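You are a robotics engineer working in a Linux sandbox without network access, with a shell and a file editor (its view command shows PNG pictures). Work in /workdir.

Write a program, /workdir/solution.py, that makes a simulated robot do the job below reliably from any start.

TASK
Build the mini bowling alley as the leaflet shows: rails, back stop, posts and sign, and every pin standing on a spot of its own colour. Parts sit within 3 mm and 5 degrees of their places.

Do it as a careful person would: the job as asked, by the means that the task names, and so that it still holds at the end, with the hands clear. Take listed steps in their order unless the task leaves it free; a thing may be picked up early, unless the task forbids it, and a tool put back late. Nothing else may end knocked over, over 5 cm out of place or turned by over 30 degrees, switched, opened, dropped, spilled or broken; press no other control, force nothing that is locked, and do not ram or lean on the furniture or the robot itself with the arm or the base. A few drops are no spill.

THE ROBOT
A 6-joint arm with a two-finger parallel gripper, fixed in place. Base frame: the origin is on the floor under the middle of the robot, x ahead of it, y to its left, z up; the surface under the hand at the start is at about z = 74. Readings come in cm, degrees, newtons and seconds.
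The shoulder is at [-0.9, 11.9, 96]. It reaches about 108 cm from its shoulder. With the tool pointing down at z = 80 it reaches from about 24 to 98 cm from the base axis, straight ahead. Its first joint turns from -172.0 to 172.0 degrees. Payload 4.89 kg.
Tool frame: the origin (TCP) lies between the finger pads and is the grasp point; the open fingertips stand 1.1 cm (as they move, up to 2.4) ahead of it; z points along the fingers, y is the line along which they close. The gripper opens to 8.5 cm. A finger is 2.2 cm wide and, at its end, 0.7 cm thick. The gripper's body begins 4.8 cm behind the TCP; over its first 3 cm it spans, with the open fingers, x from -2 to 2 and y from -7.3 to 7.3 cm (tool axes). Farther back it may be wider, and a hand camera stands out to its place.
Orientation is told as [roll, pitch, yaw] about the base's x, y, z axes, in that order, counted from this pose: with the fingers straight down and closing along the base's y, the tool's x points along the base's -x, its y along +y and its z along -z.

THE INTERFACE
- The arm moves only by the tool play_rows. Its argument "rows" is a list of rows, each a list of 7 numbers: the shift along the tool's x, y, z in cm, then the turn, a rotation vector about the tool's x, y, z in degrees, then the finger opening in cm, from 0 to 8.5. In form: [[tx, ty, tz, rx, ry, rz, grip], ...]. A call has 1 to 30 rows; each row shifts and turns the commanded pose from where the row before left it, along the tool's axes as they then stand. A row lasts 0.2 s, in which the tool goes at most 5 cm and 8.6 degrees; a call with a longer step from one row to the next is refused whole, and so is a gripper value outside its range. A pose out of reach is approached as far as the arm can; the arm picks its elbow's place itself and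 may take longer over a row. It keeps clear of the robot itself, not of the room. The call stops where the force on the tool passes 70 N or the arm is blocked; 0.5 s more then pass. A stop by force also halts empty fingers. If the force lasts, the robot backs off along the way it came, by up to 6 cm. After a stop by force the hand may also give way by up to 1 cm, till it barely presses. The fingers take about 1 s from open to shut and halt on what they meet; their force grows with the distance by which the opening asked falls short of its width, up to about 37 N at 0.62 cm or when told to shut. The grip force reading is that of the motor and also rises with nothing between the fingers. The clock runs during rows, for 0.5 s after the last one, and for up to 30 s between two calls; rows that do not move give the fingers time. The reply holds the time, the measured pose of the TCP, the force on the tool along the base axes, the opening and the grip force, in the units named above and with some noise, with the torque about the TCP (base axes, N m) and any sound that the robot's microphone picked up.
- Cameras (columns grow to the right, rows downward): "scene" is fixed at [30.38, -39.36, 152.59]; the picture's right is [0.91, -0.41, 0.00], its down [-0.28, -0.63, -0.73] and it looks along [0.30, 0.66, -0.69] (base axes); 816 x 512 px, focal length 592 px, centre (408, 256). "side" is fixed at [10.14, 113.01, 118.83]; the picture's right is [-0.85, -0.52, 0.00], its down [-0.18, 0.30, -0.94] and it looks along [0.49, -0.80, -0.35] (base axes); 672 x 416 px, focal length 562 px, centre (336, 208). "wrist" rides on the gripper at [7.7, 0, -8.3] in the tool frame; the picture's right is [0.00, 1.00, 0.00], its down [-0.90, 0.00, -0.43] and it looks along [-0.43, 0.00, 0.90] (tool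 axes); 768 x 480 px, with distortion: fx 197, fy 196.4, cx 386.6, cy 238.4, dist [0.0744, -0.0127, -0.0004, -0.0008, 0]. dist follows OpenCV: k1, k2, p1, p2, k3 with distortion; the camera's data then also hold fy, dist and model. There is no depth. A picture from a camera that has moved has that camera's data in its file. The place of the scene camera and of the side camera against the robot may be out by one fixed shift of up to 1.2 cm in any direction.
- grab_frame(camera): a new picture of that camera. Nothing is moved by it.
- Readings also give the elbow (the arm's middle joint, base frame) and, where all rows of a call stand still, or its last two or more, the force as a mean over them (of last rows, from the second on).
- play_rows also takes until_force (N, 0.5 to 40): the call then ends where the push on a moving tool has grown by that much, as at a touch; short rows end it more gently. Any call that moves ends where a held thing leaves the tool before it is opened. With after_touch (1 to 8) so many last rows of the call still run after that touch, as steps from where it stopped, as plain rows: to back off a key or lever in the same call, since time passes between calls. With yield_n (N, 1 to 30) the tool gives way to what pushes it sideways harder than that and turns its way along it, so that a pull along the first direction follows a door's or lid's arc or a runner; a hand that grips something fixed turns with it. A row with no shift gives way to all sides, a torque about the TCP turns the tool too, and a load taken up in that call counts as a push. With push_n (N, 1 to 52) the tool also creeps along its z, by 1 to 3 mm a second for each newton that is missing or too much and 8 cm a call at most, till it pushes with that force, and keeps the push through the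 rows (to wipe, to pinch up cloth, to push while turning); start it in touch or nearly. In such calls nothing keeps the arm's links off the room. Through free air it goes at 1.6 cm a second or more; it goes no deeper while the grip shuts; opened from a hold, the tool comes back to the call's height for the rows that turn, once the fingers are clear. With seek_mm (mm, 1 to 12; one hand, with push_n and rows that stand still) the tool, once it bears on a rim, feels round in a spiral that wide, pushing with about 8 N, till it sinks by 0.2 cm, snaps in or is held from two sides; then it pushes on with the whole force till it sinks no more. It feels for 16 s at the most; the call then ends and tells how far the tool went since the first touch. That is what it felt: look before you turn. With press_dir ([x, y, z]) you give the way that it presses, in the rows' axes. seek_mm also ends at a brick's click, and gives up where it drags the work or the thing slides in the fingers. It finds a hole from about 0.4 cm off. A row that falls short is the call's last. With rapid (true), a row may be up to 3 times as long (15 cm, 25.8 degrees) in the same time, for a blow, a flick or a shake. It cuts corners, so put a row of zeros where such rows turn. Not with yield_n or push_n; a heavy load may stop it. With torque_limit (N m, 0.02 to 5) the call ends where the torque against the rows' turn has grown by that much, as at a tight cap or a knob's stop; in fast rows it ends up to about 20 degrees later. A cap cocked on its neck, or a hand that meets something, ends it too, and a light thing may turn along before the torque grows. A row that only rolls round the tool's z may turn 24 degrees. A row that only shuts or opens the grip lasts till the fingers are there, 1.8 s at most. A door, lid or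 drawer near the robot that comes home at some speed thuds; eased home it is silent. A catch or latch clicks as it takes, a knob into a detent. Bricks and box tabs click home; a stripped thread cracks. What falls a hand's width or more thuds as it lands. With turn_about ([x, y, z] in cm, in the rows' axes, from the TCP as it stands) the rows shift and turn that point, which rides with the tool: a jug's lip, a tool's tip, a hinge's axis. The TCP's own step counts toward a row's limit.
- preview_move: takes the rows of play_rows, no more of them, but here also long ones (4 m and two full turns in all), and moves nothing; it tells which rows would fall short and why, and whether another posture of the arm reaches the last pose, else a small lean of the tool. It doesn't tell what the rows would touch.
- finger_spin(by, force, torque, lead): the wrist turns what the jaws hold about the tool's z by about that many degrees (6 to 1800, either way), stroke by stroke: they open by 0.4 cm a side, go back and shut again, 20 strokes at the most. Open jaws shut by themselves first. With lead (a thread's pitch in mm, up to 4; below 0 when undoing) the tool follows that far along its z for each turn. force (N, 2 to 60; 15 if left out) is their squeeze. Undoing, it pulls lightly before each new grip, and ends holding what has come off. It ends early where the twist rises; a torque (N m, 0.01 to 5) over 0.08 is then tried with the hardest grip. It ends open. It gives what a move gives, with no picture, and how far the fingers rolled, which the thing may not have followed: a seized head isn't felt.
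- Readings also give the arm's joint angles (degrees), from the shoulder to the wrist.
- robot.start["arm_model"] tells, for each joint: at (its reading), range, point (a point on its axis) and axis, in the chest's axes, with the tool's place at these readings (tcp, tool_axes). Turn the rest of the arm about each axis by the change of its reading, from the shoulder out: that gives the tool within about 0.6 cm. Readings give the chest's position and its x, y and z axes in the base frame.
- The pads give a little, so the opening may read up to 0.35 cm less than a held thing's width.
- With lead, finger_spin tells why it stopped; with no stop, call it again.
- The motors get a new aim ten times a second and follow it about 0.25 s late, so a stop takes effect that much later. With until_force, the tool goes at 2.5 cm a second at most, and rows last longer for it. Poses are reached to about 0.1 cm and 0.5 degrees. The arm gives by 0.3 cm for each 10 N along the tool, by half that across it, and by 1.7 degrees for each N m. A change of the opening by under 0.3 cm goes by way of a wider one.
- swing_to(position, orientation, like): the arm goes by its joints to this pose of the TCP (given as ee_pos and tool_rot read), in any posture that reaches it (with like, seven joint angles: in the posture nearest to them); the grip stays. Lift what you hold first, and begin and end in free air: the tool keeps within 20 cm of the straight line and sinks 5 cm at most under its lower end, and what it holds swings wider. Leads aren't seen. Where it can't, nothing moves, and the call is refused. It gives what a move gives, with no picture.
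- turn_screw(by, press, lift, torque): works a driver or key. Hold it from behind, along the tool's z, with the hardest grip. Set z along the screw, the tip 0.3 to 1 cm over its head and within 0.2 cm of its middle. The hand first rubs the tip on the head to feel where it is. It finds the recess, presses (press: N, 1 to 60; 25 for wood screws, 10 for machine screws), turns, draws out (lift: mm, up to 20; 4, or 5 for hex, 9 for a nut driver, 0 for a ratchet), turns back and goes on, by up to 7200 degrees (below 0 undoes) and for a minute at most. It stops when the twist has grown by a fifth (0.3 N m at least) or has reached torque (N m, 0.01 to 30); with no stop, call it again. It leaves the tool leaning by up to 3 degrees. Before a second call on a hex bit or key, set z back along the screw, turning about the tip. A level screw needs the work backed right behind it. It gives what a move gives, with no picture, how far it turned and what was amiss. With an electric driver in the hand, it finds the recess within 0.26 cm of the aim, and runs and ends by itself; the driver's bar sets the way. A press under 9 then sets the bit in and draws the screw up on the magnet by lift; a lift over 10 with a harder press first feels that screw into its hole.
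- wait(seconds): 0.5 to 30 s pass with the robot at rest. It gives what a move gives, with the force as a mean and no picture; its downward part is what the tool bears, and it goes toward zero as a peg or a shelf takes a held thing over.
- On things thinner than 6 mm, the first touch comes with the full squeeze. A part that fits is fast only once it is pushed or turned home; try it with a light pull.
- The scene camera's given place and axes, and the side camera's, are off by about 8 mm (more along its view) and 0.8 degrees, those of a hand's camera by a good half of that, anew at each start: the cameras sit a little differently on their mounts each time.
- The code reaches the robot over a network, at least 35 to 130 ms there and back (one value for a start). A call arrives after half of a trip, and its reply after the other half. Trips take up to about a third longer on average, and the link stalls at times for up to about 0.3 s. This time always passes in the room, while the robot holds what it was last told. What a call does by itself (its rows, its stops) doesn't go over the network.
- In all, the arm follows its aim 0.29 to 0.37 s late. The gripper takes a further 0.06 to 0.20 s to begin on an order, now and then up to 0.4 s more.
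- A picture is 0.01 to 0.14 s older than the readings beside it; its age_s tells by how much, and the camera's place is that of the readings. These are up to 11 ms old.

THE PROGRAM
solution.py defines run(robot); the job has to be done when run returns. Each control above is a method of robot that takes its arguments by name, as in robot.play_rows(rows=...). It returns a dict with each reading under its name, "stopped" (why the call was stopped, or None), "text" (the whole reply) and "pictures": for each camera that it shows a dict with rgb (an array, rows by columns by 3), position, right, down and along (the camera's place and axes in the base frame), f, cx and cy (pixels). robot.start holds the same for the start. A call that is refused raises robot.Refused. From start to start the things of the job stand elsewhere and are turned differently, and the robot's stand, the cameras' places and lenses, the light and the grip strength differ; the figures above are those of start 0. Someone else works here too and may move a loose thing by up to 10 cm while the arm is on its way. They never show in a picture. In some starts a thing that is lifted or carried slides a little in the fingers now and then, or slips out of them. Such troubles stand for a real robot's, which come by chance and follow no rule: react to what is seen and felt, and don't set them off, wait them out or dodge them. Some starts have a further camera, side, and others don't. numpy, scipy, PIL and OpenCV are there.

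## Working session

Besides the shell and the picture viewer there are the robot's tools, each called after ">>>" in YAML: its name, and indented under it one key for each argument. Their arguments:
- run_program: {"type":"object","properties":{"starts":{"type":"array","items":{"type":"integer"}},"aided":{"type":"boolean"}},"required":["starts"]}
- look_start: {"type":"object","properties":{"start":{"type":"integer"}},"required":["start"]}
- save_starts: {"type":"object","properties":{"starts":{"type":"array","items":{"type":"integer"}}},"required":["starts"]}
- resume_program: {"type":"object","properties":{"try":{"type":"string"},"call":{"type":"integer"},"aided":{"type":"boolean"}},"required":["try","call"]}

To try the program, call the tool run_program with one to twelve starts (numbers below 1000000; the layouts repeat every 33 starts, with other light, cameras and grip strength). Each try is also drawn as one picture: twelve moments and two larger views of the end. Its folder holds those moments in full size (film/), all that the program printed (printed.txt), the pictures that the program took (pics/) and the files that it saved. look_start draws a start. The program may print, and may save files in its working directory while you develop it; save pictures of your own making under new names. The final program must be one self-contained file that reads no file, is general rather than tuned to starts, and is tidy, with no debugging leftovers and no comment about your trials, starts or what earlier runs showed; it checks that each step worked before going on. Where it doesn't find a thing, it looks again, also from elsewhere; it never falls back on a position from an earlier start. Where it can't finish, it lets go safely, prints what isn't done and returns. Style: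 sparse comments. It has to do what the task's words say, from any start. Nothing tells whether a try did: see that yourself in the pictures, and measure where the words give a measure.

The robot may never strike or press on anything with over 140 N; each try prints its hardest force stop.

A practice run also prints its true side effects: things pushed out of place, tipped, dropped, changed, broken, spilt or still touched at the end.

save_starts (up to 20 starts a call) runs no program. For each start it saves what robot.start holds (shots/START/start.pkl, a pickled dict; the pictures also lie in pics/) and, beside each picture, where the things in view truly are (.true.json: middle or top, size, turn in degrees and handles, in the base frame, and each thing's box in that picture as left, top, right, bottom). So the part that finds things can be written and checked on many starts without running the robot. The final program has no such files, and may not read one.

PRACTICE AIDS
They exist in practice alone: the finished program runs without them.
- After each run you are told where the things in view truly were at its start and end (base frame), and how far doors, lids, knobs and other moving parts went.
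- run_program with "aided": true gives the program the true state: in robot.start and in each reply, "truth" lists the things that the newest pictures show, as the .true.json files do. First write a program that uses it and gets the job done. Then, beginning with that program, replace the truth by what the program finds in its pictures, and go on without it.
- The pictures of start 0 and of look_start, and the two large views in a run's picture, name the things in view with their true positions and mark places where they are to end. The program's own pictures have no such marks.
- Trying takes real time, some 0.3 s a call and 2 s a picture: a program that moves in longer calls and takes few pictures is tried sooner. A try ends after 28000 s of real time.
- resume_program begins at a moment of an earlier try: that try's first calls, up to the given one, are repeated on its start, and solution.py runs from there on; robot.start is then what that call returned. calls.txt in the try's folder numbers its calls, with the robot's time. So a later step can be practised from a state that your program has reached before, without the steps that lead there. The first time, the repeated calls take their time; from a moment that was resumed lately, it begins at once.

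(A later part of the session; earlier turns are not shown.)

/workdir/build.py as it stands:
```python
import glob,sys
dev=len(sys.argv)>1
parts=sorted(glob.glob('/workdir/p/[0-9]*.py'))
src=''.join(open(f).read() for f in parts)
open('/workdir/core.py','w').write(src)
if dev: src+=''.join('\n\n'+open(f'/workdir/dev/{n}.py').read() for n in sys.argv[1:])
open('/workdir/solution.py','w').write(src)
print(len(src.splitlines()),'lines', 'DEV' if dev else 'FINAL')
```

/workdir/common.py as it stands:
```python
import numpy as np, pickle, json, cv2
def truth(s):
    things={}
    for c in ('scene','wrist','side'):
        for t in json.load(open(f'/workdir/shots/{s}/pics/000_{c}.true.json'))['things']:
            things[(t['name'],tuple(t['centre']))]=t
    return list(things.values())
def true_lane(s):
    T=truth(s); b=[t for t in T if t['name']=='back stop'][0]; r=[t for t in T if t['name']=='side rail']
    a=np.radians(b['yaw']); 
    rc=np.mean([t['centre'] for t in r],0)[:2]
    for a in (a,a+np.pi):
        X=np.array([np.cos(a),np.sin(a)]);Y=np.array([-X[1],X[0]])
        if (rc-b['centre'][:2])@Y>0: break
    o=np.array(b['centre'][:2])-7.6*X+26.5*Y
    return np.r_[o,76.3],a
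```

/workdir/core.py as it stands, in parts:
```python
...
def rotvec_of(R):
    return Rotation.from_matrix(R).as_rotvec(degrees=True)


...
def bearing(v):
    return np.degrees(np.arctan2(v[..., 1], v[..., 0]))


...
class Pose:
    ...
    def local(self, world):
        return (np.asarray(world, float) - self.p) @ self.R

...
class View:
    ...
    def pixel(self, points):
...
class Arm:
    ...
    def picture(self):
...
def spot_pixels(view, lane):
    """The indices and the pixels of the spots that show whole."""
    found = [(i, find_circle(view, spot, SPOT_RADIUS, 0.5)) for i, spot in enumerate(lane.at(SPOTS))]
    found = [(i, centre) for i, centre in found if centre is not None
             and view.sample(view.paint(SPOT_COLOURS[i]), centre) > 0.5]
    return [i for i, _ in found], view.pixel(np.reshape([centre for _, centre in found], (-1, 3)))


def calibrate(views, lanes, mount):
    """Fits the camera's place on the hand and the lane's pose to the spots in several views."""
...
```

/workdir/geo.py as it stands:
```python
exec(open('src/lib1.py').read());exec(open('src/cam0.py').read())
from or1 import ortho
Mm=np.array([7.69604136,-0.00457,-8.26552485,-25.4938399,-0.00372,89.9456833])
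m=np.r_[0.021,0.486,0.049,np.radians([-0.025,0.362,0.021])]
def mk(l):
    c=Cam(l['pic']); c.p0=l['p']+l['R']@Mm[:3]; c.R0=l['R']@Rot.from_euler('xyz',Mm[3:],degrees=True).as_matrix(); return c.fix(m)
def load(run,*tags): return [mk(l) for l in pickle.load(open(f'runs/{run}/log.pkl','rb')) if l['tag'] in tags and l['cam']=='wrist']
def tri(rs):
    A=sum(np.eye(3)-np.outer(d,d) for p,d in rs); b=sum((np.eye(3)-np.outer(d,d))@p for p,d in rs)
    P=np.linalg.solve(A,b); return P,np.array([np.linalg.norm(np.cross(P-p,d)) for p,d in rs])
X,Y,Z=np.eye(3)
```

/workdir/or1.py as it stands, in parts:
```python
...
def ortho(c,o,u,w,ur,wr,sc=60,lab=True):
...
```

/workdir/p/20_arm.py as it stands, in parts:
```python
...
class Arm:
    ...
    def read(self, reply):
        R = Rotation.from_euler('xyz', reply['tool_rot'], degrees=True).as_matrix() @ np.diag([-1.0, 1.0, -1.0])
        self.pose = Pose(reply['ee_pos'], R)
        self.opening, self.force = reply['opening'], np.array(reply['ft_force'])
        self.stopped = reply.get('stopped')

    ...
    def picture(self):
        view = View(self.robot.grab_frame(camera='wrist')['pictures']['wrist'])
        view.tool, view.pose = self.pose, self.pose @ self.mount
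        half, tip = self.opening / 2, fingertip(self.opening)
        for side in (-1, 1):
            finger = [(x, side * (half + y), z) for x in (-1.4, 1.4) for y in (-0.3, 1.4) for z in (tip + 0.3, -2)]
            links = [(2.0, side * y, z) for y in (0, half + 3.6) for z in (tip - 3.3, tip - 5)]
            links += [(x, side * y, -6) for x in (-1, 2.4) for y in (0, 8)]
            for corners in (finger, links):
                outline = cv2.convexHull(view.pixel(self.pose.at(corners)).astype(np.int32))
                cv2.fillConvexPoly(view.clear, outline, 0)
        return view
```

>>> run_program:
  starts: [2,4,8,9,13,20,25,28]
  aided: true

```text
start 2: the program ran to its end; ended at 79 s after 57 calls; force stops 0; side effects: none; picture: runs/013_start2/film.png
truly, at the start (base frame, cm): side rail middle [71.8, 26.0, 78.2], turned -90.0 degrees; side rail middle [76.0, 26.0, 78.2], turned -90.0 degrees; back stop middle [65.0, -0.5, 79.3], turned 0.0 degrees; dowel post middle [60.0, -12.5, 81.6], turned -90.0 degrees; dowel post middle [66.0, -12.5, 81.6], turned -90.0 degrees; strike sign middle [53.6, -20.1, 75.3], turned 64.0 degrees; red bottle pin middle [61.1, 60.7, 79.1], turned 63.0 degrees; yellow bottle pin middle [84.9, 56.3, 78.2], turned -101.0 degrees; yellow bottle pin middle [39.1, 62.8, 78.2], turned 42.0 degrees; green bottle pin middle [50.3, 64.7, 79.1], turned -114.0 degrees; green bottle pin middle [47.5, 58.4, 79.1], turned 97.0 degrees; green bottle pin middle [71.0, 53.6, 79.1], turned -172.0 degrees; blue bottle pin middle [47.6, 51.4, 79.1], turned -28.0 degrees; blue bottle pin middle [54.9, 58.1, 79.1], turned 137.0 degrees; blue bottle pin middle [63.6, 54.0, 79.1], turned -68.0 degrees; blue bottle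 pin middle [73.0, 64.0, 79.1], turned -30.0 degrees
truly, at the end (base frame, cm): side rail middle [71.8, 26.0, 78.2], turned -90.0 degrees; side rail middle [76.0, 26.0, 78.2], turned -90.0 degrees; back stop middle [65.0, -0.5, 79.3], turned 0.0 degrees; dowel post middle [60.0, -12.5, 81.6], turned -90.0 degrees; dowel post middle [66.0, -12.5, 81.6], turned -90.0 degrees; strike sign middle [53.6, -20.1, 75.3], turned 64.0 degrees; red bottle pin middle [61.1, 60.7, 79.1], turned 63.0 degrees; yellow bottle pin middle [84.9, 56.3, 78.2], turned -101.0 degrees; yellow bottle pin middle [39.1, 62.8, 78.2], turned 42.0 degrees; green bottle pin middle [50.3, 64.7, 79.1], turned -114.0 degrees; green bottle pin middle [47.5, 58.4, 79.1], turned 97.0 degrees; green bottle pin middle [71.0, 53.6, 79.1], turned -172.0 degrees; blue bottle pin middle [47.6, 51.4, 79.1], turned -28.0 degrees; blue bottle pin middle [54.9, 58.1, 79.1], turned 137.0 degrees; blue bottle pin middle [63.6, 54.0, 79.1], turned -68.0 degrees; blue bottle pin middle [73.0, 64.0, 79.1], turned -30.0 degrees
0 0.9962395 [57.45 26.53 76.3 ] 0.0 None
-85 0.9862431 [57.95 26.03 76.3 ] 0.0 None
-85 0.99819356 [57.95 26.03 76.3 ] 0.0 None
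0 0.90592325 [57.45 26.53 76.3 ] 0.0 None
85 0.9966459 [56.7  26.03 76.3 ] 0.0 None
85 0.9969759 [56.95 26.03 76.3 ] 0.0 None
85 0.9955613 [56.95 26.03 76.3 ] 0.0 None
lane [57.41 26.01 76.34] -0.15775202723047493 mount [-0.38 -0.35  0.43] [ 0.01 -0.34 -0.14] 31.678787231445312
done 80.37985038757324

start 4: the program ran to its end; ended at 77 s after 57 calls; force stops 0; side effects: none; picture: runs/013_start4/film.png
truly, at the start (base frame, cm): side rail middle [67.7, 47.9, 78.2], turned -45.0 degrees; side rail middle [70.7, 50.9, 78.2], turned -45.0 degrees; back stop middle [81.7, 24.4, 79.3], turned 45.0 degrees; dowel post middle [86.6, 12.4, 81.6], turned -45.0 degrees; dowel post middle [90.9, 16.6, 81.6], turned -45.0 degrees; strike sign middle [88.8, -1.6, 76.7], turned -150.0 degrees; red bottle pin middle [39.5, 61.9, 79.1], turned 56.0 degrees; yellow bottle pin middle [41.4, 67.8, 79.1], turned -17.0 degrees; yellow bottle pin middle [27.9, 51.7, 79.1], turned -94.0 degrees; green bottle pin middle [21.2, 70.0, 75.5], turned 43.0 degrees; green bottle pin middle [21.9, 60.2, 79.1], turned 170.0 degrees; green bottle pin middle [22.6, 72.8, 75.5], turned -137.0 degrees; blue bottle pin middle [11.2, 64.3, 78.2], turned 55.0 degrees; blue bottle pin middle [33.4, 59.7, 79.1], turned -34.0 degrees; blue bottle pin middle [57.9, 81.5, 78.2], turned -155.0 degrees; blue bottle pin middle [40.0, 78.8, 79.1], turned -38.0 degrees
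truly, at the end (base frame, cm): side rail middle [67.7, 47.9, 78.2], turned -45.0 degrees; side rail middle [70.7, 50.9, 78.2], turned -45.0 degrees; back stop middle [81.7, 24.4, 79.3], turned 45.0 degrees; dowel post middle [86.6, 12.4, 81.6], turned -45.0 degrees; dowel post middle [90.9, 16.6, 81.6], turned -45.0 degrees; strike sign middle [88.8, -1.6, 76.7], turned -150.0 degrees; red bottle pin middle [39.5, 61.9, 79.1], turned 56.0 degrees; yellow bottle pin middle [41.4, 67.8, 79.1], turned -17.0 degrees; yellow bottle pin middle [27.9, 51.7, 79.1], turned -94.0 degrees; green bottle pin middle [21.2, 70.0, 75.5], turned 43.0 degrees; green bottle pin middle [21.9, 60.2, 79.1], turned 170.0 degrees; green bottle pin middle [22.6, 72.8, 75.5], turned -137.0 degrees; blue bottle pin middle [11.2, 64.3, 78.2], turned 55.0 degrees; blue bottle pin middle [33.4, 59.7, 79.1], turned -34.0 degrees; blue bottle pin middle [57.9, 81.5, 78.2], turned -155.0 degrees; blue bottle pin middle [40.0, 78.8, 79.1], turned -38.0 degrees
0 0.998165 [57.99 37.69 76.3 ] 46.0 None
-85 0.9362095 [57.49 36.94 76.3 ] 46.0 None
-85 0.99912643 [57.71 37.41 76.3 ] 43.99999999999999 None
0 0.9965539 [57.99 37.69 76.3 ] 46.0 None
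85 0.9967946 [57.49 38.19 76.3 ] 46.0 None
85 0.9970959 [57.71 38.41 76.3 ] 43.99999999999999 None
85 0.9973798 [57.49 38.19 76.3 ] 46.0 None
lane [57.59 37.76 76.36] 44.828262183150734 mount [ 0.   -0.36 -0.11] [0.04 0.31 0.5 ] 43.29424214363098
done 94.6711654663086

start 8: the program ran to its end; ended at 79 s after 57 calls; force stops 0; side effects: none; picture: runs/013_start8/film.png
truly, at the start (base frame, cm): side rail middle [71.8, 26.0, 78.2], turned -90.0 degrees; side rail middle [76.0, 26.0, 78.2], turned -90.0 degrees; back stop middle [65.0, -0.5, 79.3], turned 0.0 degrees; dowel post middle [60.0, -12.5, 81.6], turned -90.0 degrees; dowel post middle [66.0, -12.5, 81.6], turned -90.0 degrees; strike sign middle [65.7, -4.2, 77.6], turned 173.0 degrees; red bottle pin middle [51.7, 59.1, 79.1], turned 64.0 degrees; yellow bottle pin middle [70.2, 73.3, 75.5], turned 177.0 degrees; yellow bottle pin middle [57.4, 58.2, 79.1], turned 176.0 degrees; green bottle pin middle [46.8, 75.5, 75.5], turned 2.0 degrees; green bottle pin middle [65.1, 61.4, 79.1], turned -70.0 degrees; green bottle pin middle [71.7, 54.4, 79.1], turned -13.0 degrees; blue bottle pin middle [47.7, 51.7, 79.1], turned -11.0 degrees; blue bottle pin middle [52.5, 67.6, 79.1], turned 88.0 degrees; blue bottle pin middle [80.8, 55.3, 78.3], turned 130.0 degrees; blue bottle pin middle [60.4, 51.2, 79.1], turned -76.0 degrees
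truly, at the end (base frame, cm): side rail middle [71.8, 26.0, 78.2], turned -90.0 degrees; side rail middle [76.0, 26.0, 78.2], turned -90.0 degrees; back stop middle [65.0, -0.5, 79.3], turned 0.0 degrees; dowel post middle [60.0, -12.5, 81.6], turned -90.0 degrees; dowel post middle [66.0, -12.5, 81.6], turned -90.0 degrees; strike sign middle [65.7, -4.2, 77.6], turned 173.0 degrees; red bottle pin middle [51.7, 59.1, 79.1], turned 64.0 degrees; yellow bottle pin middle [70.2, 73.3, 75.5], turned 177.0 degrees; yellow bottle pin middle [57.4, 58.2, 79.1], turned 176.0 degrees; green bottle pin middle [46.8, 75.5, 75.5], turned 2.0 degrees; green bottle pin middle [65.1, 61.4, 79.1], turned -70.0 degrees; green bottle pin middle [71.7, 54.4, 79.1], turned -13.0 degrees; blue bottle pin middle [47.7, 51.7, 79.1], turned -11.0 degrees; blue bottle pin middle [52.5, 67.6, 79.1], turned 88.0 degrees; blue bottle pin middle [80.8, 55.3, 78.3], turned 130.0 degrees; blue bottle pin middle [60.4, 51.2, 79.1], turned -76.0 degrees
0 0.9953388 [57.5  26.13 76.3 ] 0.0 None
-85 0.97896206 [57.75 25.63 76.3 ] 0.0 None
-85 0.99136055 [57.5  25.88 76.3 ] 0.0 None
0 0.944903 [57.75 26.38 76.3 ] 0.0 None
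85 0.99708825 [57.25 26.38 76.3 ] 0.0 None
85 0.9839527 [57.25 26.38 76.3 ] 0.0 None
85 0.99401796 [57.25 26.13 76.3 ] 0.0 None
lane [57.41 25.98 76.31] -0.05045868482131601 mount [-0.14 -0.14 -0.91] [-0.42  0.15 -0.23] 43.6057071685791
done 93.4262466430664

start 9: the program ran to its end; ended at 74 s after 57 calls; force stops 0; side effects: none; picture: runs/013_start9/film.png
truly, at the start (base frame, cm): side rail middle [71.8, 16.0, 78.2], turned -90.0 degrees; side rail middle [76.0, 16.0, 78.2], turned -90.0 degrees; back stop middle [65.0, -10.5, 79.3], turned 0.0 degrees; dowel post middle [60.0, -22.5, 81.6], turned -90.0 degrees; dowel post middle [66.0, -22.5, 81.6], turned -90.0 degrees; strike sign middle [54.4, -30.5, 77.3], turned 40.0 degrees; red bottle pin middle [59.0, 50.5, 79.1], turned -1.0 degrees; yellow bottle pin middle [48.7, 63.8, 75.5], turned -143.0 degrees; yellow bottle pin middle [48.2, 45.0, 79.1], turned -112.0 degrees; green bottle pin middle [53.0, 50.9, 79.1], turned 163.0 degrees; green bottle pin middle [82.7, 52.5, 78.2], turned 100.0 degrees; green bottle pin middle [65.9, 62.6, 78.2], turned -48.0 degrees; blue bottle pin middle [60.8, 42.5, 79.1], turned -81.0 degrees; blue bottle pin middle [51.4, 70.2, 75.5], turned -16.0 degrees; blue bottle pin middle [72.3, 45.4, 79.1], turned -79.0 degrees; blue bottle pin middle [75.8, 53.7, 79.1], turned 111.0 degrees
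truly, at the end (base frame, cm): side rail middle [71.8, 16.0, 78.2], turned -90.0 degrees; side rail middle [76.0, 16.0, 78.2], turned -90.0 degrees; back stop middle [65.0, -10.5, 79.3], turned 0.0 degrees; dowel post middle [60.0, -22.5, 81.6], turned -90.0 degrees; dowel post middle [66.0, -22.5, 81.6], turned -90.0 degrees; strike sign middle [54.4, -30.5, 77.3], turned 40.0 degrees; red bottle pin middle [59.0, 50.5, 79.1], turned -1.0 degrees; yellow bottle pin middle [48.7, 63.8, 75.5], turned -143.0 degrees; yellow bottle pin middle [48.2, 45.0, 79.1], turned -112.0 degrees; green bottle pin middle [53.0, 50.9, 79.1], turned 163.0 degrees; green bottle pin middle [82.7, 52.5, 78.2], turned 100.0 degrees; green bottle pin middle [65.9, 62.6, 78.2], turned -48.0 degrees; blue bottle pin middle [60.8, 42.5, 79.1], turned -81.0 degrees; blue bottle pin middle [51.4, 70.2, 75.5], turned -16.0 degrees; blue bottle pin middle [72.3, 45.4, 79.1], turned -79.0 degrees; blue bottle pin middle [75.8, 53.7, 79.1], turned 111.0 degrees
0 0.9996873 [57.35 15.98 76.3 ] 0.0 None
-85 0.9208237 [57.35 15.98 76.3 ] 0.0 None
-85 0.99989736 [57.35 16.23 76.3 ] 0.0 None
0 0.9518897 [57.35 15.98 76.3 ] 0.0 None
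85 0.998086 [57.6  15.98 76.3 ] 0.0 None
85 0.9984101 [57.6  15.98 76.3 ] 0.0 None
85 0.9981593 [57.6  15.98 76.3 ] 0.0 None
lane [57.43 16.01 76.33] -0.18938395400233446 mount [-0.08  0.1   0.32] [0.11 0.4  0.08] 40.46816897392273
done 90.82608842849731

start 13: the program ran to its end; ended at 70 s after 57 calls; force stops 0; side effects: none; picture: runs/013_start13/film.png
truly, at the start (base frame, cm): side rail middle [47.9, -67.7, 78.2], turned -135.0 degrees; side rail middle [50.9, -70.7, 78.2], turned -135.0 degrees; back stop middle [24.4, -81.7, 79.3], turned -45.0 degrees; dowel post middle [12.4, -86.6, 81.6], turned -135.0 degrees; dowel post middle [16.6, -90.9, 81.6], turned -135.0 degrees; strike sign middle [9.0, -77.9, 77.6], turned -46.0 degrees; red bottle pin middle [56.7, -13.0, 78.2], turned -170.0 degrees; yellow bottle pin middle [54.9, -29.4, 79.1], turned -144.0 degrees; yellow bottle pin middle [57.6, -22.6, 79.1], turned -30.0 degrees; green bottle pin middle [73.1, -24.6, 75.5], turned 131.0 degrees; green bottle pin middle [81.6, -50.8, 78.2], turned -59.0 degrees; green bottle pin middle [75.0, -47.1, 79.1], turned 20.0 degrees; blue bottle pin middle [57.6, -37.3, 79.1], turned -173.0 degrees; blue bottle pin middle [48.8, -32.2, 79.1], turned -180.0 degrees; blue bottle pin middle [63.6, -27.0, 79.1], turned 125.0 degrees; blue bottle pin middle [86.9, -33.3, 78.2], turned -40.0 degrees
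truly, at the end (base frame, cm): side rail middle [47.9, -67.7, 78.2], turned -135.0 degrees; side rail middle [50.9, -70.7, 78.2], turned -135.0 degrees; back stop middle [24.4, -81.7, 79.3], turned -45.0 degrees; dowel post middle [12.4, -86.6, 81.6], turned -135.0 degrees; dowel post middle [16.6, -90.9, 81.6], turned -135.0 degrees; strike sign middle [9.0, -77.9, 77.6], turned -46.0 degrees; red bottle pin middle [56.7, -13.0, 78.2], turned -170.0 degrees; yellow bottle pin middle [54.9, -29.4, 79.1], turned -144.0 degrees; yellow bottle pin middle [57.6, -22.6, 79.1], turned -30.0 degrees; green bottle pin middle [73.1, -24.6, 75.5], turned 131.0 degrees; green bottle pin middle [81.6, -50.8, 78.2], turned -59.0 degrees; green bottle pin middle [75.0, -47.1, 79.1], turned 20.0 degrees; blue bottle pin middle [57.6, -37.3, 79.1], turned -173.0 degrees; blue bottle pin middle [48.8, -32.2, 79.1], turned -180.0 degrees; blue bottle pin middle [63.6, -27.0, 79.1], turned 125.0 degrees; blue bottle pin middle [86.9, -33.3, 78.2], turned -40.0 degrees
0 0.97384787 [ 37.69 -57.54  76.3 ] -44.00000000000002 None
-85 0.9400922 [ 37.19 -57.79  76.3 ] -44.00000000000002 None
-85 0.9677448 [ 37.44 -57.54  76.3 ] -44.00000000000002 None
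0 0.9780409 [ 37.94 -57.79  76.3 ] -44.00000000000002 None
85 0.9697707 [ 37.94 -57.29  76.3 ] -44.00000000000002 None
85 0.9740917 [ 38.16 -57.51  76.3 ] -46.0 None
85 0.9696207 [ 37.94 -57.29  76.3 ] -44.00000000000002 None
lane [ 37.69 -57.54  76.26] -44.727313717309364 mount [-0.31  0.03 -1.26] [-0.47  0.46  0.18] 33.35378932952881
done 76.01766681671143

start 20: the program ran to its end; ended at 81 s after 57 calls; force stops 0; side effects: none; picture: runs/013_start20/film.png
truly, at the start (base frame, cm): side rail middle [76.8, 16.0, 78.2], turned -90.0 degrees; side rail middle [81.0, 16.0, 78.2], turned -90.0 degrees; back stop middle [70.0, -10.5, 79.3], turned 0.0 degrees; dowel post middle [65.0, -22.5, 81.6], turned -90.0 degrees; dowel post middle [71.0, -22.5, 81.6], turned -90.0 degrees; strike sign middle [58.2, -20.7, 77.6], turned -124.0 degrees; red bottle pin middle [57.0, 50.2, 79.1], turned -29.0 degrees; yellow bottle pin middle [70.5, 43.1, 79.1], turned 35.0 degrees; yellow bottle pin middle [60.6, 58.2, 79.1], turned 31.0 degrees; green bottle pin middle [59.5, 67.7, 78.2], turned -168.0 degrees; green bottle pin middle [88.2, 49.9, 75.5], turned 85.0 degrees; green bottle pin middle [90.9, 52.3, 78.2], turned 166.0 degrees; blue bottle pin middle [45.4, 48.4, 78.2], turned 8.0 degrees; blue bottle pin middle [63.6, 52.5, 79.1], turned -95.0 degrees; blue bottle pin middle [54.9, 41.8, 79.1], turned -63.0 degrees; blue bottle pin middle [68.0, 69.4, 78.2], turned -129.0 degrees
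truly, at the end (base frame, cm): side rail middle [76.8, 16.0, 78.2], turned -90.0 degrees; side rail middle [81.0, 16.0, 78.2], turned -90.0 degrees; back stop middle [70.0, -10.5, 79.3], turned 0.0 degrees; dowel post middle [65.0, -22.5, 81.6], turned -90.0 degrees; dowel post middle [71.0, -22.5, 81.6], turned -90.0 degrees; strike sign middle [58.2, -20.7, 77.6], turned -124.0 degrees; red bottle pin middle [57.0, 50.2, 79.1], turned -29.0 degrees; yellow bottle pin middle [70.5, 43.1, 79.1], turned 35.0 degrees; yellow bottle pin middle [60.6, 58.2, 79.1], turned 31.0 degrees; green bottle pin middle [59.5, 67.7, 78.2], turned -168.0 degrees; green bottle pin middle [88.2, 49.9, 75.5], turned 85.0 degrees; green bottle pin middle [90.9, 52.3, 78.2], turned 166.0 degrees; blue bottle pin middle [45.4, 48.4, 78.2], turned 8.0 degrees; blue bottle pin middle [63.6, 52.5, 79.1], turned -95.0 degrees; blue bottle pin middle [54.9, 41.8, 79.1], turned -63.0 degrees; blue bottle pin middle [68.0, 69.4, 78.2], turned -129.0 degrees
0 0.9966265 [62.15 16.03 76.3 ] 0.0 None
-85 0.9286984 [62.4  16.03 76.3 ] 0.0 None
-85 0.9971119 [62.4  16.28 76.3 ] 0.0 None
0 0.9445772 [62.4  16.03 76.3 ] 0.0 None
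85 0.99773246 [62.4  16.03 76.3 ] 0.0 None
85 0.9985262 [62.4  15.78 76.3 ] 0.0 None
85 0.9980609 [62.4  16.03 76.3 ] 0.0 None
lane [62.36 15.98 76.35] 0.1141297217698566 mount [-0.1  -0.14  0.31] [-0.28  0.09  0.15] 45.621089935302734
done 98.81877422332764

start 25: the program ran to its end; ended at 73 s after 57 calls; force stops 0; side effects: none; picture: runs/013_start25/film.png
truly, at the start (base frame, cm): side rail middle [81.8, 21.0, 78.2], turned -90.0 degrees; side rail middle [86.0, 21.0, 78.2], turned -90.0 degrees; back stop middle [75.0, -5.5, 79.3], turned 0.0 degrees; dowel post middle [70.0, -17.5, 81.6], turned -90.0 degrees; dowel post middle [76.0, -17.5, 81.6], turned -90.0 degrees; strike sign middle [65.8, -12.6, 77.6], turned 1.0 degrees; red bottle pin middle [70.4, 47.8, 79.1], turned 10.0 degrees; yellow bottle pin middle [73.3, 61.8, 79.1], turned -107.0 degrees; yellow bottle pin middle [67.7, 56.3, 79.1], turned -91.0 degrees; green bottle pin middle [66.4, 62.9, 79.1], turned -48.0 degrees; green bottle pin middle [92.9, 52.3, 75.5], turned 88.0 degrees; green bottle pin middle [81.7, 62.9, 79.1], turned -177.0 degrees; blue bottle pin middle [58.3, 47.7, 79.1], turned -143.0 degrees; blue bottle pin middle [72.0, 54.3, 79.1], turned -90.0 degrees; blue bottle pin middle [65.3, 71.6, 78.2], turned -25.0 degrees; blue bottle pin middle [51.7, 57.8, 75.5], turned 90.0 degrees
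truly, at the end (base frame, cm): side rail middle [81.8, 21.0, 78.2], turned -90.0 degrees; side rail middle [86.0, 21.0, 78.2], turned -90.0 degrees; back stop middle [75.0, -5.5, 79.3], turned 0.0 degrees; dowel post middle [70.0, -17.5, 81.6], turned -90.0 degrees; dowel post middle [76.0, -17.5, 81.6], turned -90.0 degrees; strike sign middle [65.8, -12.6, 77.6], turned 1.0 degrees; red bottle pin middle [70.4, 47.8, 79.1], turned 10.0 degrees; yellow bottle pin middle [73.3, 61.8, 79.1], turned -107.0 degrees; yellow bottle pin middle [67.7, 56.3, 79.1], turned -91.0 degrees; green bottle pin middle [66.4, 62.9, 79.1], turned -48.0 degrees; green bottle pin middle [92.9, 52.3, 75.5], turned 88.0 degrees; green bottle pin middle [81.7, 62.9, 79.1], turned -177.0 degrees; blue bottle pin middle [58.3, 47.7, 79.1], turned -143.0 degrees; blue bottle pin middle [72.0, 54.3, 79.1], turned -90.0 degrees; blue bottle pin middle [65.3, 71.6, 78.2], turned -25.0 degrees; blue bottle pin middle [51.7, 57.8, 75.5], turned 90.0 degrees
0 0.9995025 [66.65 21.18 76.3 ] 0.0 None
-85 0.931483 [67.65 21.68 76.3 ] 0.0 None
-85 0.99924517 [67.4  21.68 76.3 ] 0.0 None
0 0.91089886 [66.9  21.18 76.3 ] 0.0 None
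85 0.9999852 [67.15 20.43 76.3 ] 0.0 None
85 0.99921715 [67.15 20.18 76.3 ] 0.0 None
85 0.9997837 [67.15 20.43 76.3 ] 0.0 None
lane [67.39 21.   76.3 ] 0.0006851126078456427 mount [-0.46  0.46  0.37] [-0.14  0.28  0.03] 32.274897813797
done 75.69526600837708

start 28: the program ran to its end; ended at 72 s after 57 calls; force stops 0; side effects: none; picture: runs/013_start28/film.png
truly, at the start (base frame, cm): side rail middle [76.8, 21.0, 78.2], turned -90.0 degrees; side rail middle [81.0, 21.0, 78.2], turned -90.0 degrees; back stop middle [70.0, -5.5, 79.3], turned 0.0 degrees; dowel post middle [65.0, -17.5, 81.6], turned -90.0 degrees; dowel post middle [71.0, -17.5, 81.6], turned -90.0 degrees; strike sign middle [54.7, -12.4, 77.6], turned 77.0 degrees; red bottle pin middle [51.6, 63.4, 79.1], turned 47.0 degrees; yellow bottle pin middle [73.9, 55.5, 79.1], turned 66.0 degrees; yellow bottle pin middle [54.0, 47.0, 79.1], turned -147.0 degrees; green bottle pin middle [57.1, 69.1, 75.5], turned -5.0 degrees; green bottle pin middle [71.5, 46.8, 79.1], turned 153.0 degrees; green bottle pin middle [54.0, 69.5, 78.2], turned 30.0 degrees; blue bottle pin middle [58.3, 52.6, 79.1], turned -1.0 degrees; blue bottle pin middle [63.7, 52.9, 79.1], turned -13.0 degrees; blue bottle pin middle [53.9, 55.6, 79.1], turned -6.0 degrees; blue bottle pin middle [79.0, 61.3, 79.1], turned -70.0 degrees
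truly, at the end (base frame, cm): side rail middle [76.8, 21.0, 78.2], turned -90.0 degrees; side rail middle [81.0, 21.0, 78.2], turned -90.0 degrees; back stop middle [70.0, -5.5, 79.3], turned 0.0 degrees; dowel post middle [65.0, -17.5, 81.6], turned -90.0 degrees; dowel post middle [71.0, -17.5, 81.6], turned -90.0 degrees; strike sign middle [54.7, -12.4, 77.6], turned 77.0 degrees; red bottle pin middle [51.6, 63.4, 79.1], turned 47.0 degrees; yellow bottle pin middle [73.9, 55.5, 79.1], turned 66.0 degrees; yellow bottle pin middle [54.0, 47.0, 79.1], turned -147.0 degrees; green bottle pin middle [57.1, 69.1, 75.5], turned -5.0 degrees; green bottle pin middle [71.5, 46.8, 79.1], turned 153.0 degrees; green bottle pin middle [54.0, 69.5, 78.2], turned 30.0 degrees; blue bottle pin middle [58.3, 52.6, 79.1], turned -1.0 degrees; blue bottle pin middle [63.7, 52.9, 79.1], turned -13.0 degrees; blue bottle pin middle [53.9, 55.6, 79.1], turned -6.0 degrees; blue bottle pin middle [79.0, 61.3, 79.1], turned -70.0 degrees
0 0.9991503 [62.65 20.73 76.3 ] 0.0 None
-85 0.94614476 [62.4  20.48 76.3 ] 0.0 None
-85 0.9972153 [62.15 20.73 76.3 ] 0.0 None
0 0.9776107 [62.9  20.73 76.3 ] 0.0 None
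85 0.99985665 [62.65 21.23 76.3 ] 0.0 None
85 0.99950963 [62.65 21.23 76.3 ] 0.0 None
85 0.9981661 [62.65 21.23 76.3 ] 0.0 None
lane [62.35 20.98 76.26] 0.19339781739242706 mount [ 0.23 -0.06 -0.64] [ 0.01  0.22 -0.2 ] 34.380165338516235
done 78.56104493141174
```

```bash
cd /workdir
cat > off.py <<'EOF'
from core import *
from common import *
import time,glob
np.set_printoptions(suppress=True,precision=2,linewidth=220)
def mkview(e,mount):
    pic=dict(e['pic']); pic['rgb']=cv2.imdecode(pic['rgb'],1)
    class R:
        def grab_frame(s,camera): return {'pictures':{'wrist':pic}}
    a=Arm.__new__(Arm); a.robot=R(); a.pose=Pose(*e['tool']); a.opening=e['opening']; a.mount=mount
    v=a.picture(); v.tag=e['tag']; v.truth=e['truth']; v.opening=e['opening']; return v
def load(run,tags=None,idx=None):
    d=pickle.load(open(f'/workdir/runs/{run}/log.pkl','rb')); m=Pose(*d['mount'])
    V=[]
    for i,e in enumerate(d['views']):
        if (tags is None or any(e['tag'].startswith(t) for t in tags)) and (idx is None or i in idx): V.append(mkview(e,m)); V[-1].index=i
    return V,Pose(*d['lane']),m
def bgr(v): return np.ascontiguousarray(v.rgb[...,::-1].astype(np.uint8))
S13=[2,4,8,9,13,20,25,28]
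EOF
cat > t2.py <<'EOF'
from off import *
for s in S13:
    V,lane,m=load(f'013_start{s}'); o,a=true_lane(s)
    m2,l2=calibrate(V,[lane]*len(V),m)
    print(s,lane.p-o,round(bearing(lane.x)-np.degrees(a),2),'|',l2.p-o,round(bearing(l2.x)-np.degrees(a),2),m.local(m2.p),rotvec_of(m.R.T@m2.R),[len(spot_pixels(v,l2)[0]) for v in V])
V,lane,m=load('013_start9')
ims=[]
for v in [V[i] for i in (1,8,10,12,17,24)]:
    im=bgr(v); im[v.clear==0]//=2; im[v.clear==0]+=np.uint8([0,0,60]); ims.append(im[:400])
cv2.imwrite('v/a.png',np.vstack([np.hstack(ims[i:i+2]) for i in (0,2,4)]))
EOF
python t2.py
```

```text
2 [0.01 0.01 0.04] -0.16 | [-0.02  0.    0.05] 0.04 [0.1  0.   0.01] [ 0.01 -0.16 -0.27] [9, 9, 10, 9, 9, 9, 10, 0, 0, 0, 7, 9, 2, 10, 10, 10, 6, 6, 6, 0, 0, 0, 0, 0, 0, 0, 0, 0]
4 [ 0.   -0.01  0.06] -0.17 | [-0.02 -0.03  0.06] -0.01 [0.12 0.03 0.  ] [ 0.07 -0.21 -0.28] [10, 9, 10, 10, 10, 9, 10, 0, 0, 0, 7, 9, 3, 10, 10, 10, 6, 6, 6, 0, 0, 0, 0, 0, 0, 0, 0, 0]
8 [ 0.01 -0.02  0.01] -0.05 | [ 0.   -0.02  0.01] 0.01 [-0.03  0.03  0.02] [ 0.1   0.1  -0.01] [10, 9, 10, 9, 10, 9, 10, 0, 0, 0, 3, 5, 2, 10, 10, 10, 6, 6, 6, 0, 0, 0, 0, 0, 0, 0, 0, 0]
9 [0.03 0.01 0.03] -0.19 | [0.   0.01 0.02] -0.02 [-0.08  0.05  0.02] [ 0.14  0.25 -0.04] [10, 9, 10, 9, 10, 10, 10, 0, 0, 0, 4, 6, 2, 10, 10, 10, 6, 6, 6, 0, 0, 0, 0, 0, 0, 0, 0, 0]
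13 [-0.07  0.04 -0.04] 0.27 | [-0.04  0.02 -0.05] -0.02 [0.12 0.05 0.  ] [ 0.11 -0.38  0.15] [10, 9, 10, 10, 9, 9, 10, 0, 0, 0, 3, 5, 2, 10, 10, 10, 3, 6, 6, 0, 0, 0, 0, 0, 0, 0, 0, 0]
20 [-0.04 -0.02  0.05] 0.11 | [-0.03 -0.02  0.05] 0.05 [ 0.01 -0.02 -0.01] [-0.07 -0.05  0.06] [10, 9, 10, 9, 10, 10, 10, 0, 0, 0, 5, 6, 2, 10, 10, 10, 6, 6, 6, 0, 0, 0, 0, 0, 0, 0, 0, 0]
25 [-0.01  0.   -0.  ] 0.0 | [ 0. -0.  0.] -0.05 [ 0.   -0.01 -0.  ] [-0.03 -0.03  0.06] [10, 9, 10, 8, 9, 10, 10, 0, 0, 0, 4, 6, 2, 10, 10, 10, 6, 6, 6, 0, 0, 0, 0, 0, 0, 0, 0, 0]
28 [-0.05 -0.02 -0.04] 0.19 | [-0.02 -0.02 -0.04] 0.04 [-0.02  0.03  0.02] [ 0.09 -0.03  0.16] [10, 9, 10, 9, 10, 10, 10, 0, 0, 0, 4, 5, 3, 10, 10, 10, 6, 6, 6, 0, 0, 0, 0, 0, 0, 0, 0, 0]
```

View /workdir/v/a.png

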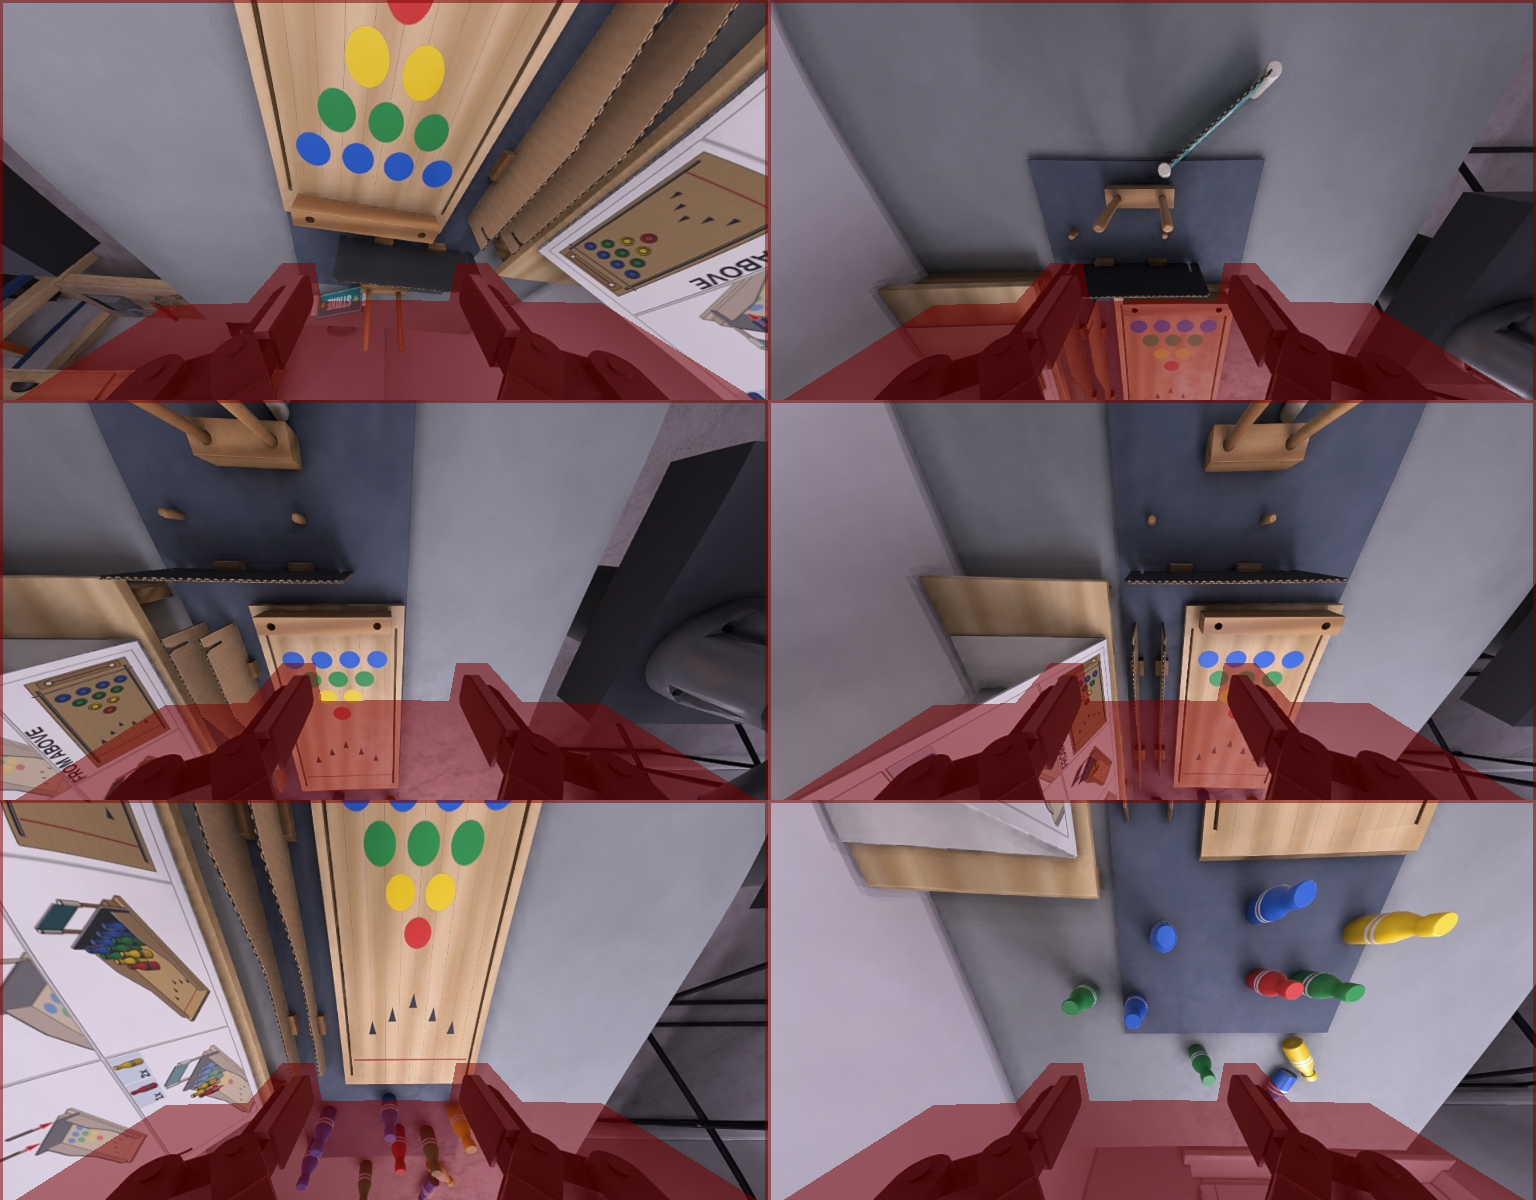

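```bash
cd /workdir && python - <<'EOF'
import re
s=open('p/20_arm.py').read()
s=s.replace("""            links = [(2.0, side * y, z) for y in (0, half + 3.6) for z in (tip - 3.3, tip - 5)]
            links += [(x, side * y, -6) for x in (-1, 2.4) for y in (0, 8)]
            for corners in (finger, links):""","""            links = [(1.6, side * (half + y), z) for y in (-0.5, 3.6) for z in (tip - 3.6, tip - 5)]
            links += [(x, side * y, -6) for x in (-1, 2.4) for y in (0.5, 8)]
            palm = [(x, side * y, -4.6) for x in (-1, 2.2) for y in (0, 4)]
            for corners in (finger, links, palm):""")
open('p/20_arm.py','w').write(s)
EOF
python build.py >/dev/null; cat > t3.py <<'EOF'
from off import *
def flutes(v):
    g=np.log(v.rgb[...,0]+12)
    e=np.sqrt(np.maximum(cv2.cornerMinEigenVal(cv2.GaussianBlur(g,(0,0),0.5),5,3),0))
    return e
ims=[]
for s,ii in ((9,(8,10,17)),(25,(8,10,17))):
  V,lane,m=load(f'013_start{s}',idx=ii)
  for v in V:
    im=bgr(v); im[v.clear==0]//=2
    e=flutes(v); print(np.percentile(e,[50,90,99,99.9]))
    ims.append(np.hstack([im[:330],np.repeat(np.clip(e*2000,0,255).astype(np.uint8)[:330,:,None],3,2)]))
cv2.imwrite('v/a.png',np.vstack(ims[:5]))
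EOF
python t3.py
```

```text
[0.01 0.03 0.17 0.33]
[0.01 0.04 0.2  0.37]
[0.01 0.04 0.19 0.36]
[0.01 0.03 0.17 0.33]
[0.01 0.04 0.19 0.33]
[0.01 0.04 0.17 0.33]
```

View /workdir/v/a.png

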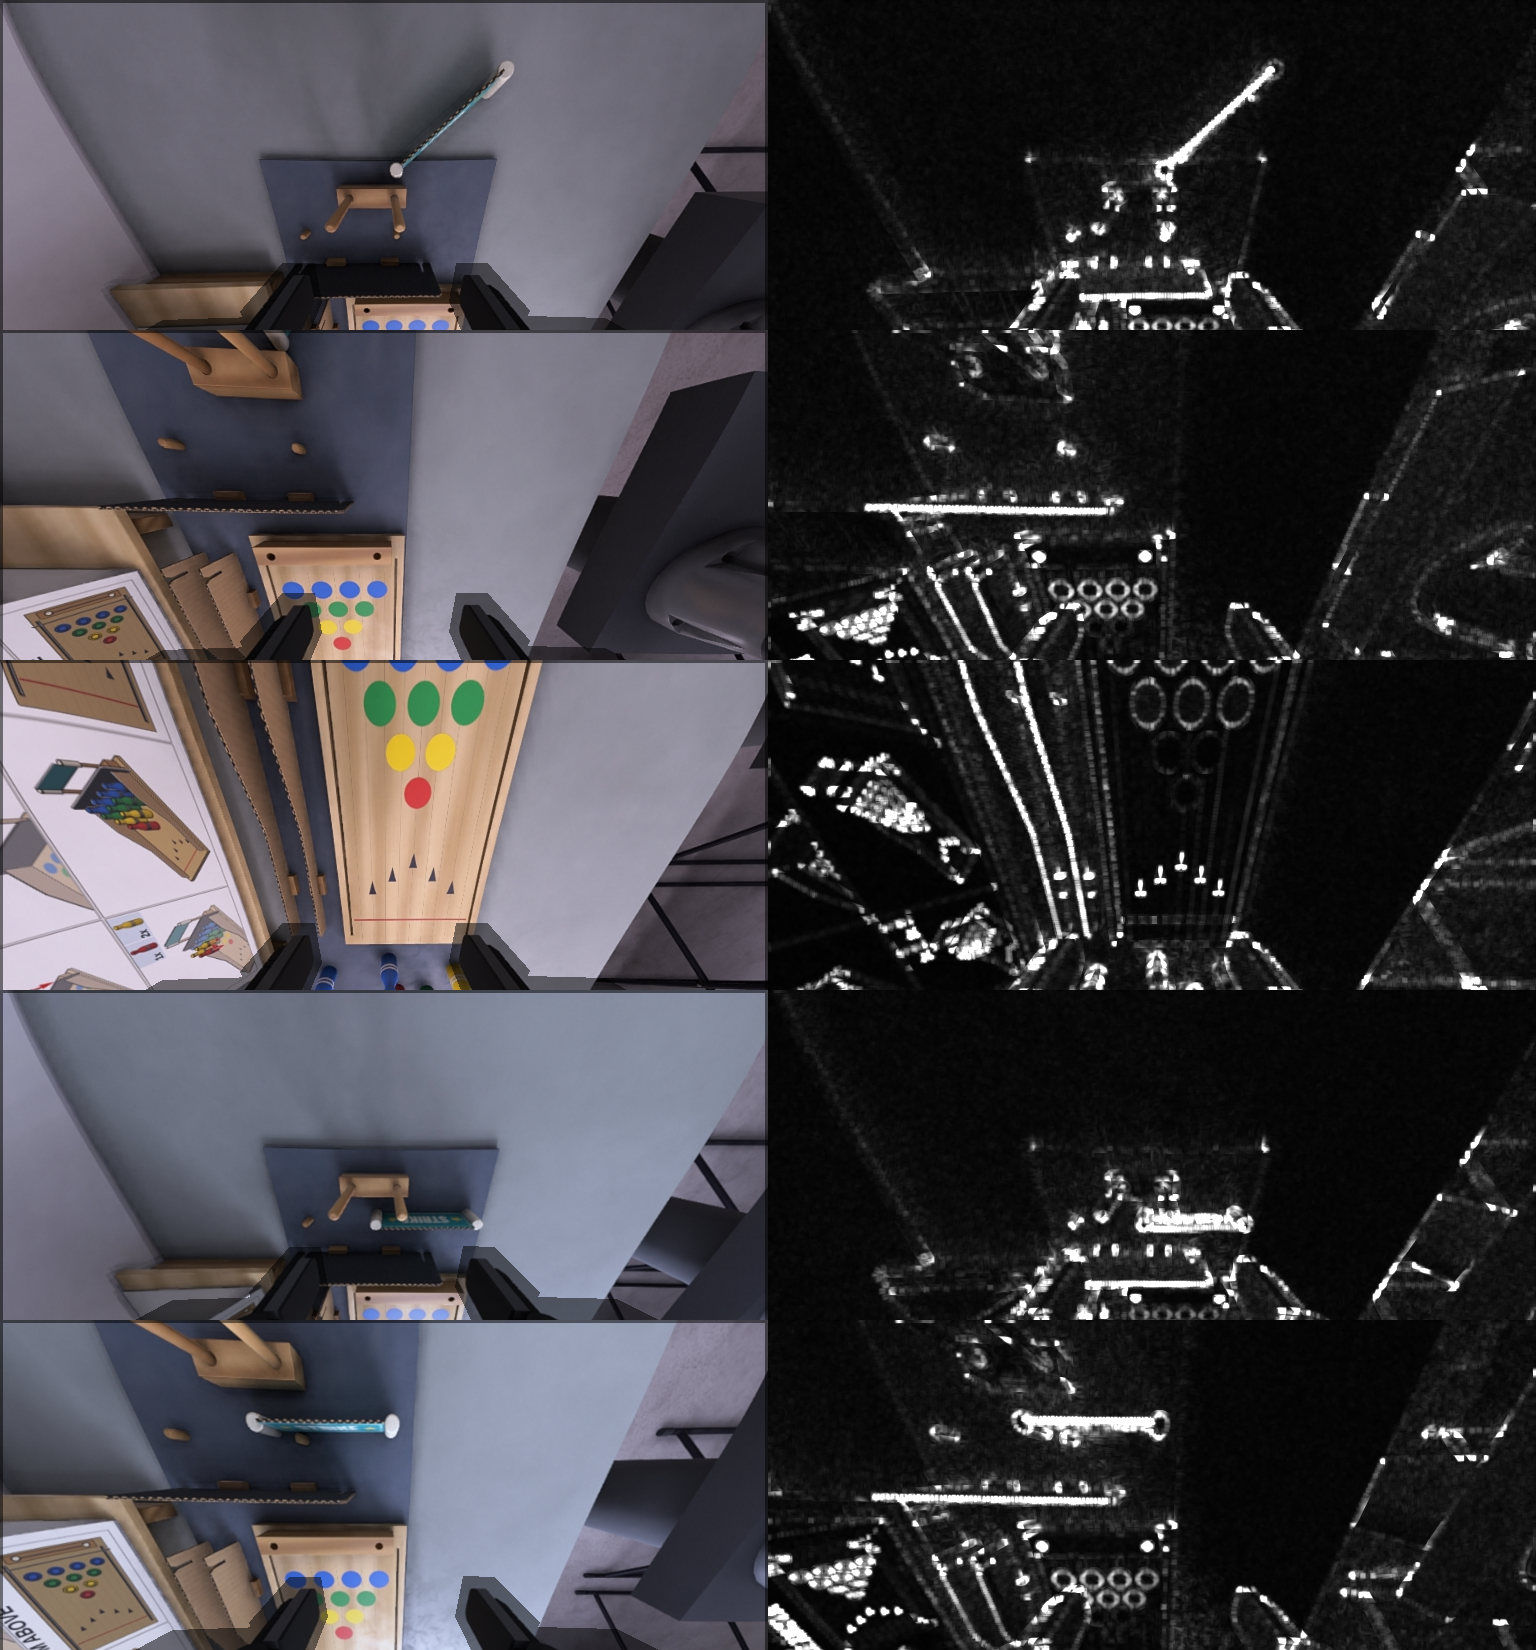

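```bash
cd /workdir && cat > t4.py <<'EOF'
from geo import *
rows=[]
c=load('007_start0','above')[0]
f=lambda im: cv2.resize(im,(1500,im.shape[0]*1500//im.shape[1]))
rows.append(f(ortho(c,[71.8,0,81.3],Y,X,(6,21),(-.7,.7),100)))
c=load('007_start0','down')[0]
rows.append(f(ortho(c,[71.8,0,81.3],Y,X,(6,21),(-.7,.7),100)))
c=load('009_start0','bs_above')[0]
rows.append(f(ortho(c,[0,-.5,83.4],X,Y,(52.5,67.5),(-.7,.7),100)))
c=load('009_start0','sign_above')[0]
u=np.array([np.cos(np.radians(6)),np.sin(np.radians(6)),0])
rows.append(f(ortho(c,[67.3,-4.2,80.3],u,np.cross(Z,u),(-8.5,6.5),(-1.2,1.2),100)))
c=load('009_start0','sign_grip')[0]
rows.append(f(ortho(c,[67.3,-4.2,80.3],u,np.cross(Z,u),(-8.5,6.5),(-1.2,1.2),100)))
import off
V,lane,m=off.load('013_start2',idx=(10,11,12,13,14,15,17,18))
class W:
    def __init__(s,v): s.v=v
    def sample(s,P): return cv2.remap(s.v.rgb,s.v.pixel(P).astype(np.float32),None,cv2.INTER_CUBIC).clip(0,255).astype(np.uint8)
for v in V[2:4]: rows.append(f(ortho(W(v),[71.8,0,81.3],Y,X,(6,21),(-.7,.7),100)))
for v in V[-2:]: rows.append(f(ortho(W(v),[71.8,0,78.3],Y,X,(31,46),(-.7,.7),100)))
cv2.imwrite('v/a.png',np.vstack(rows))
EOF
python t4.py
```

```text
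(no output)
```

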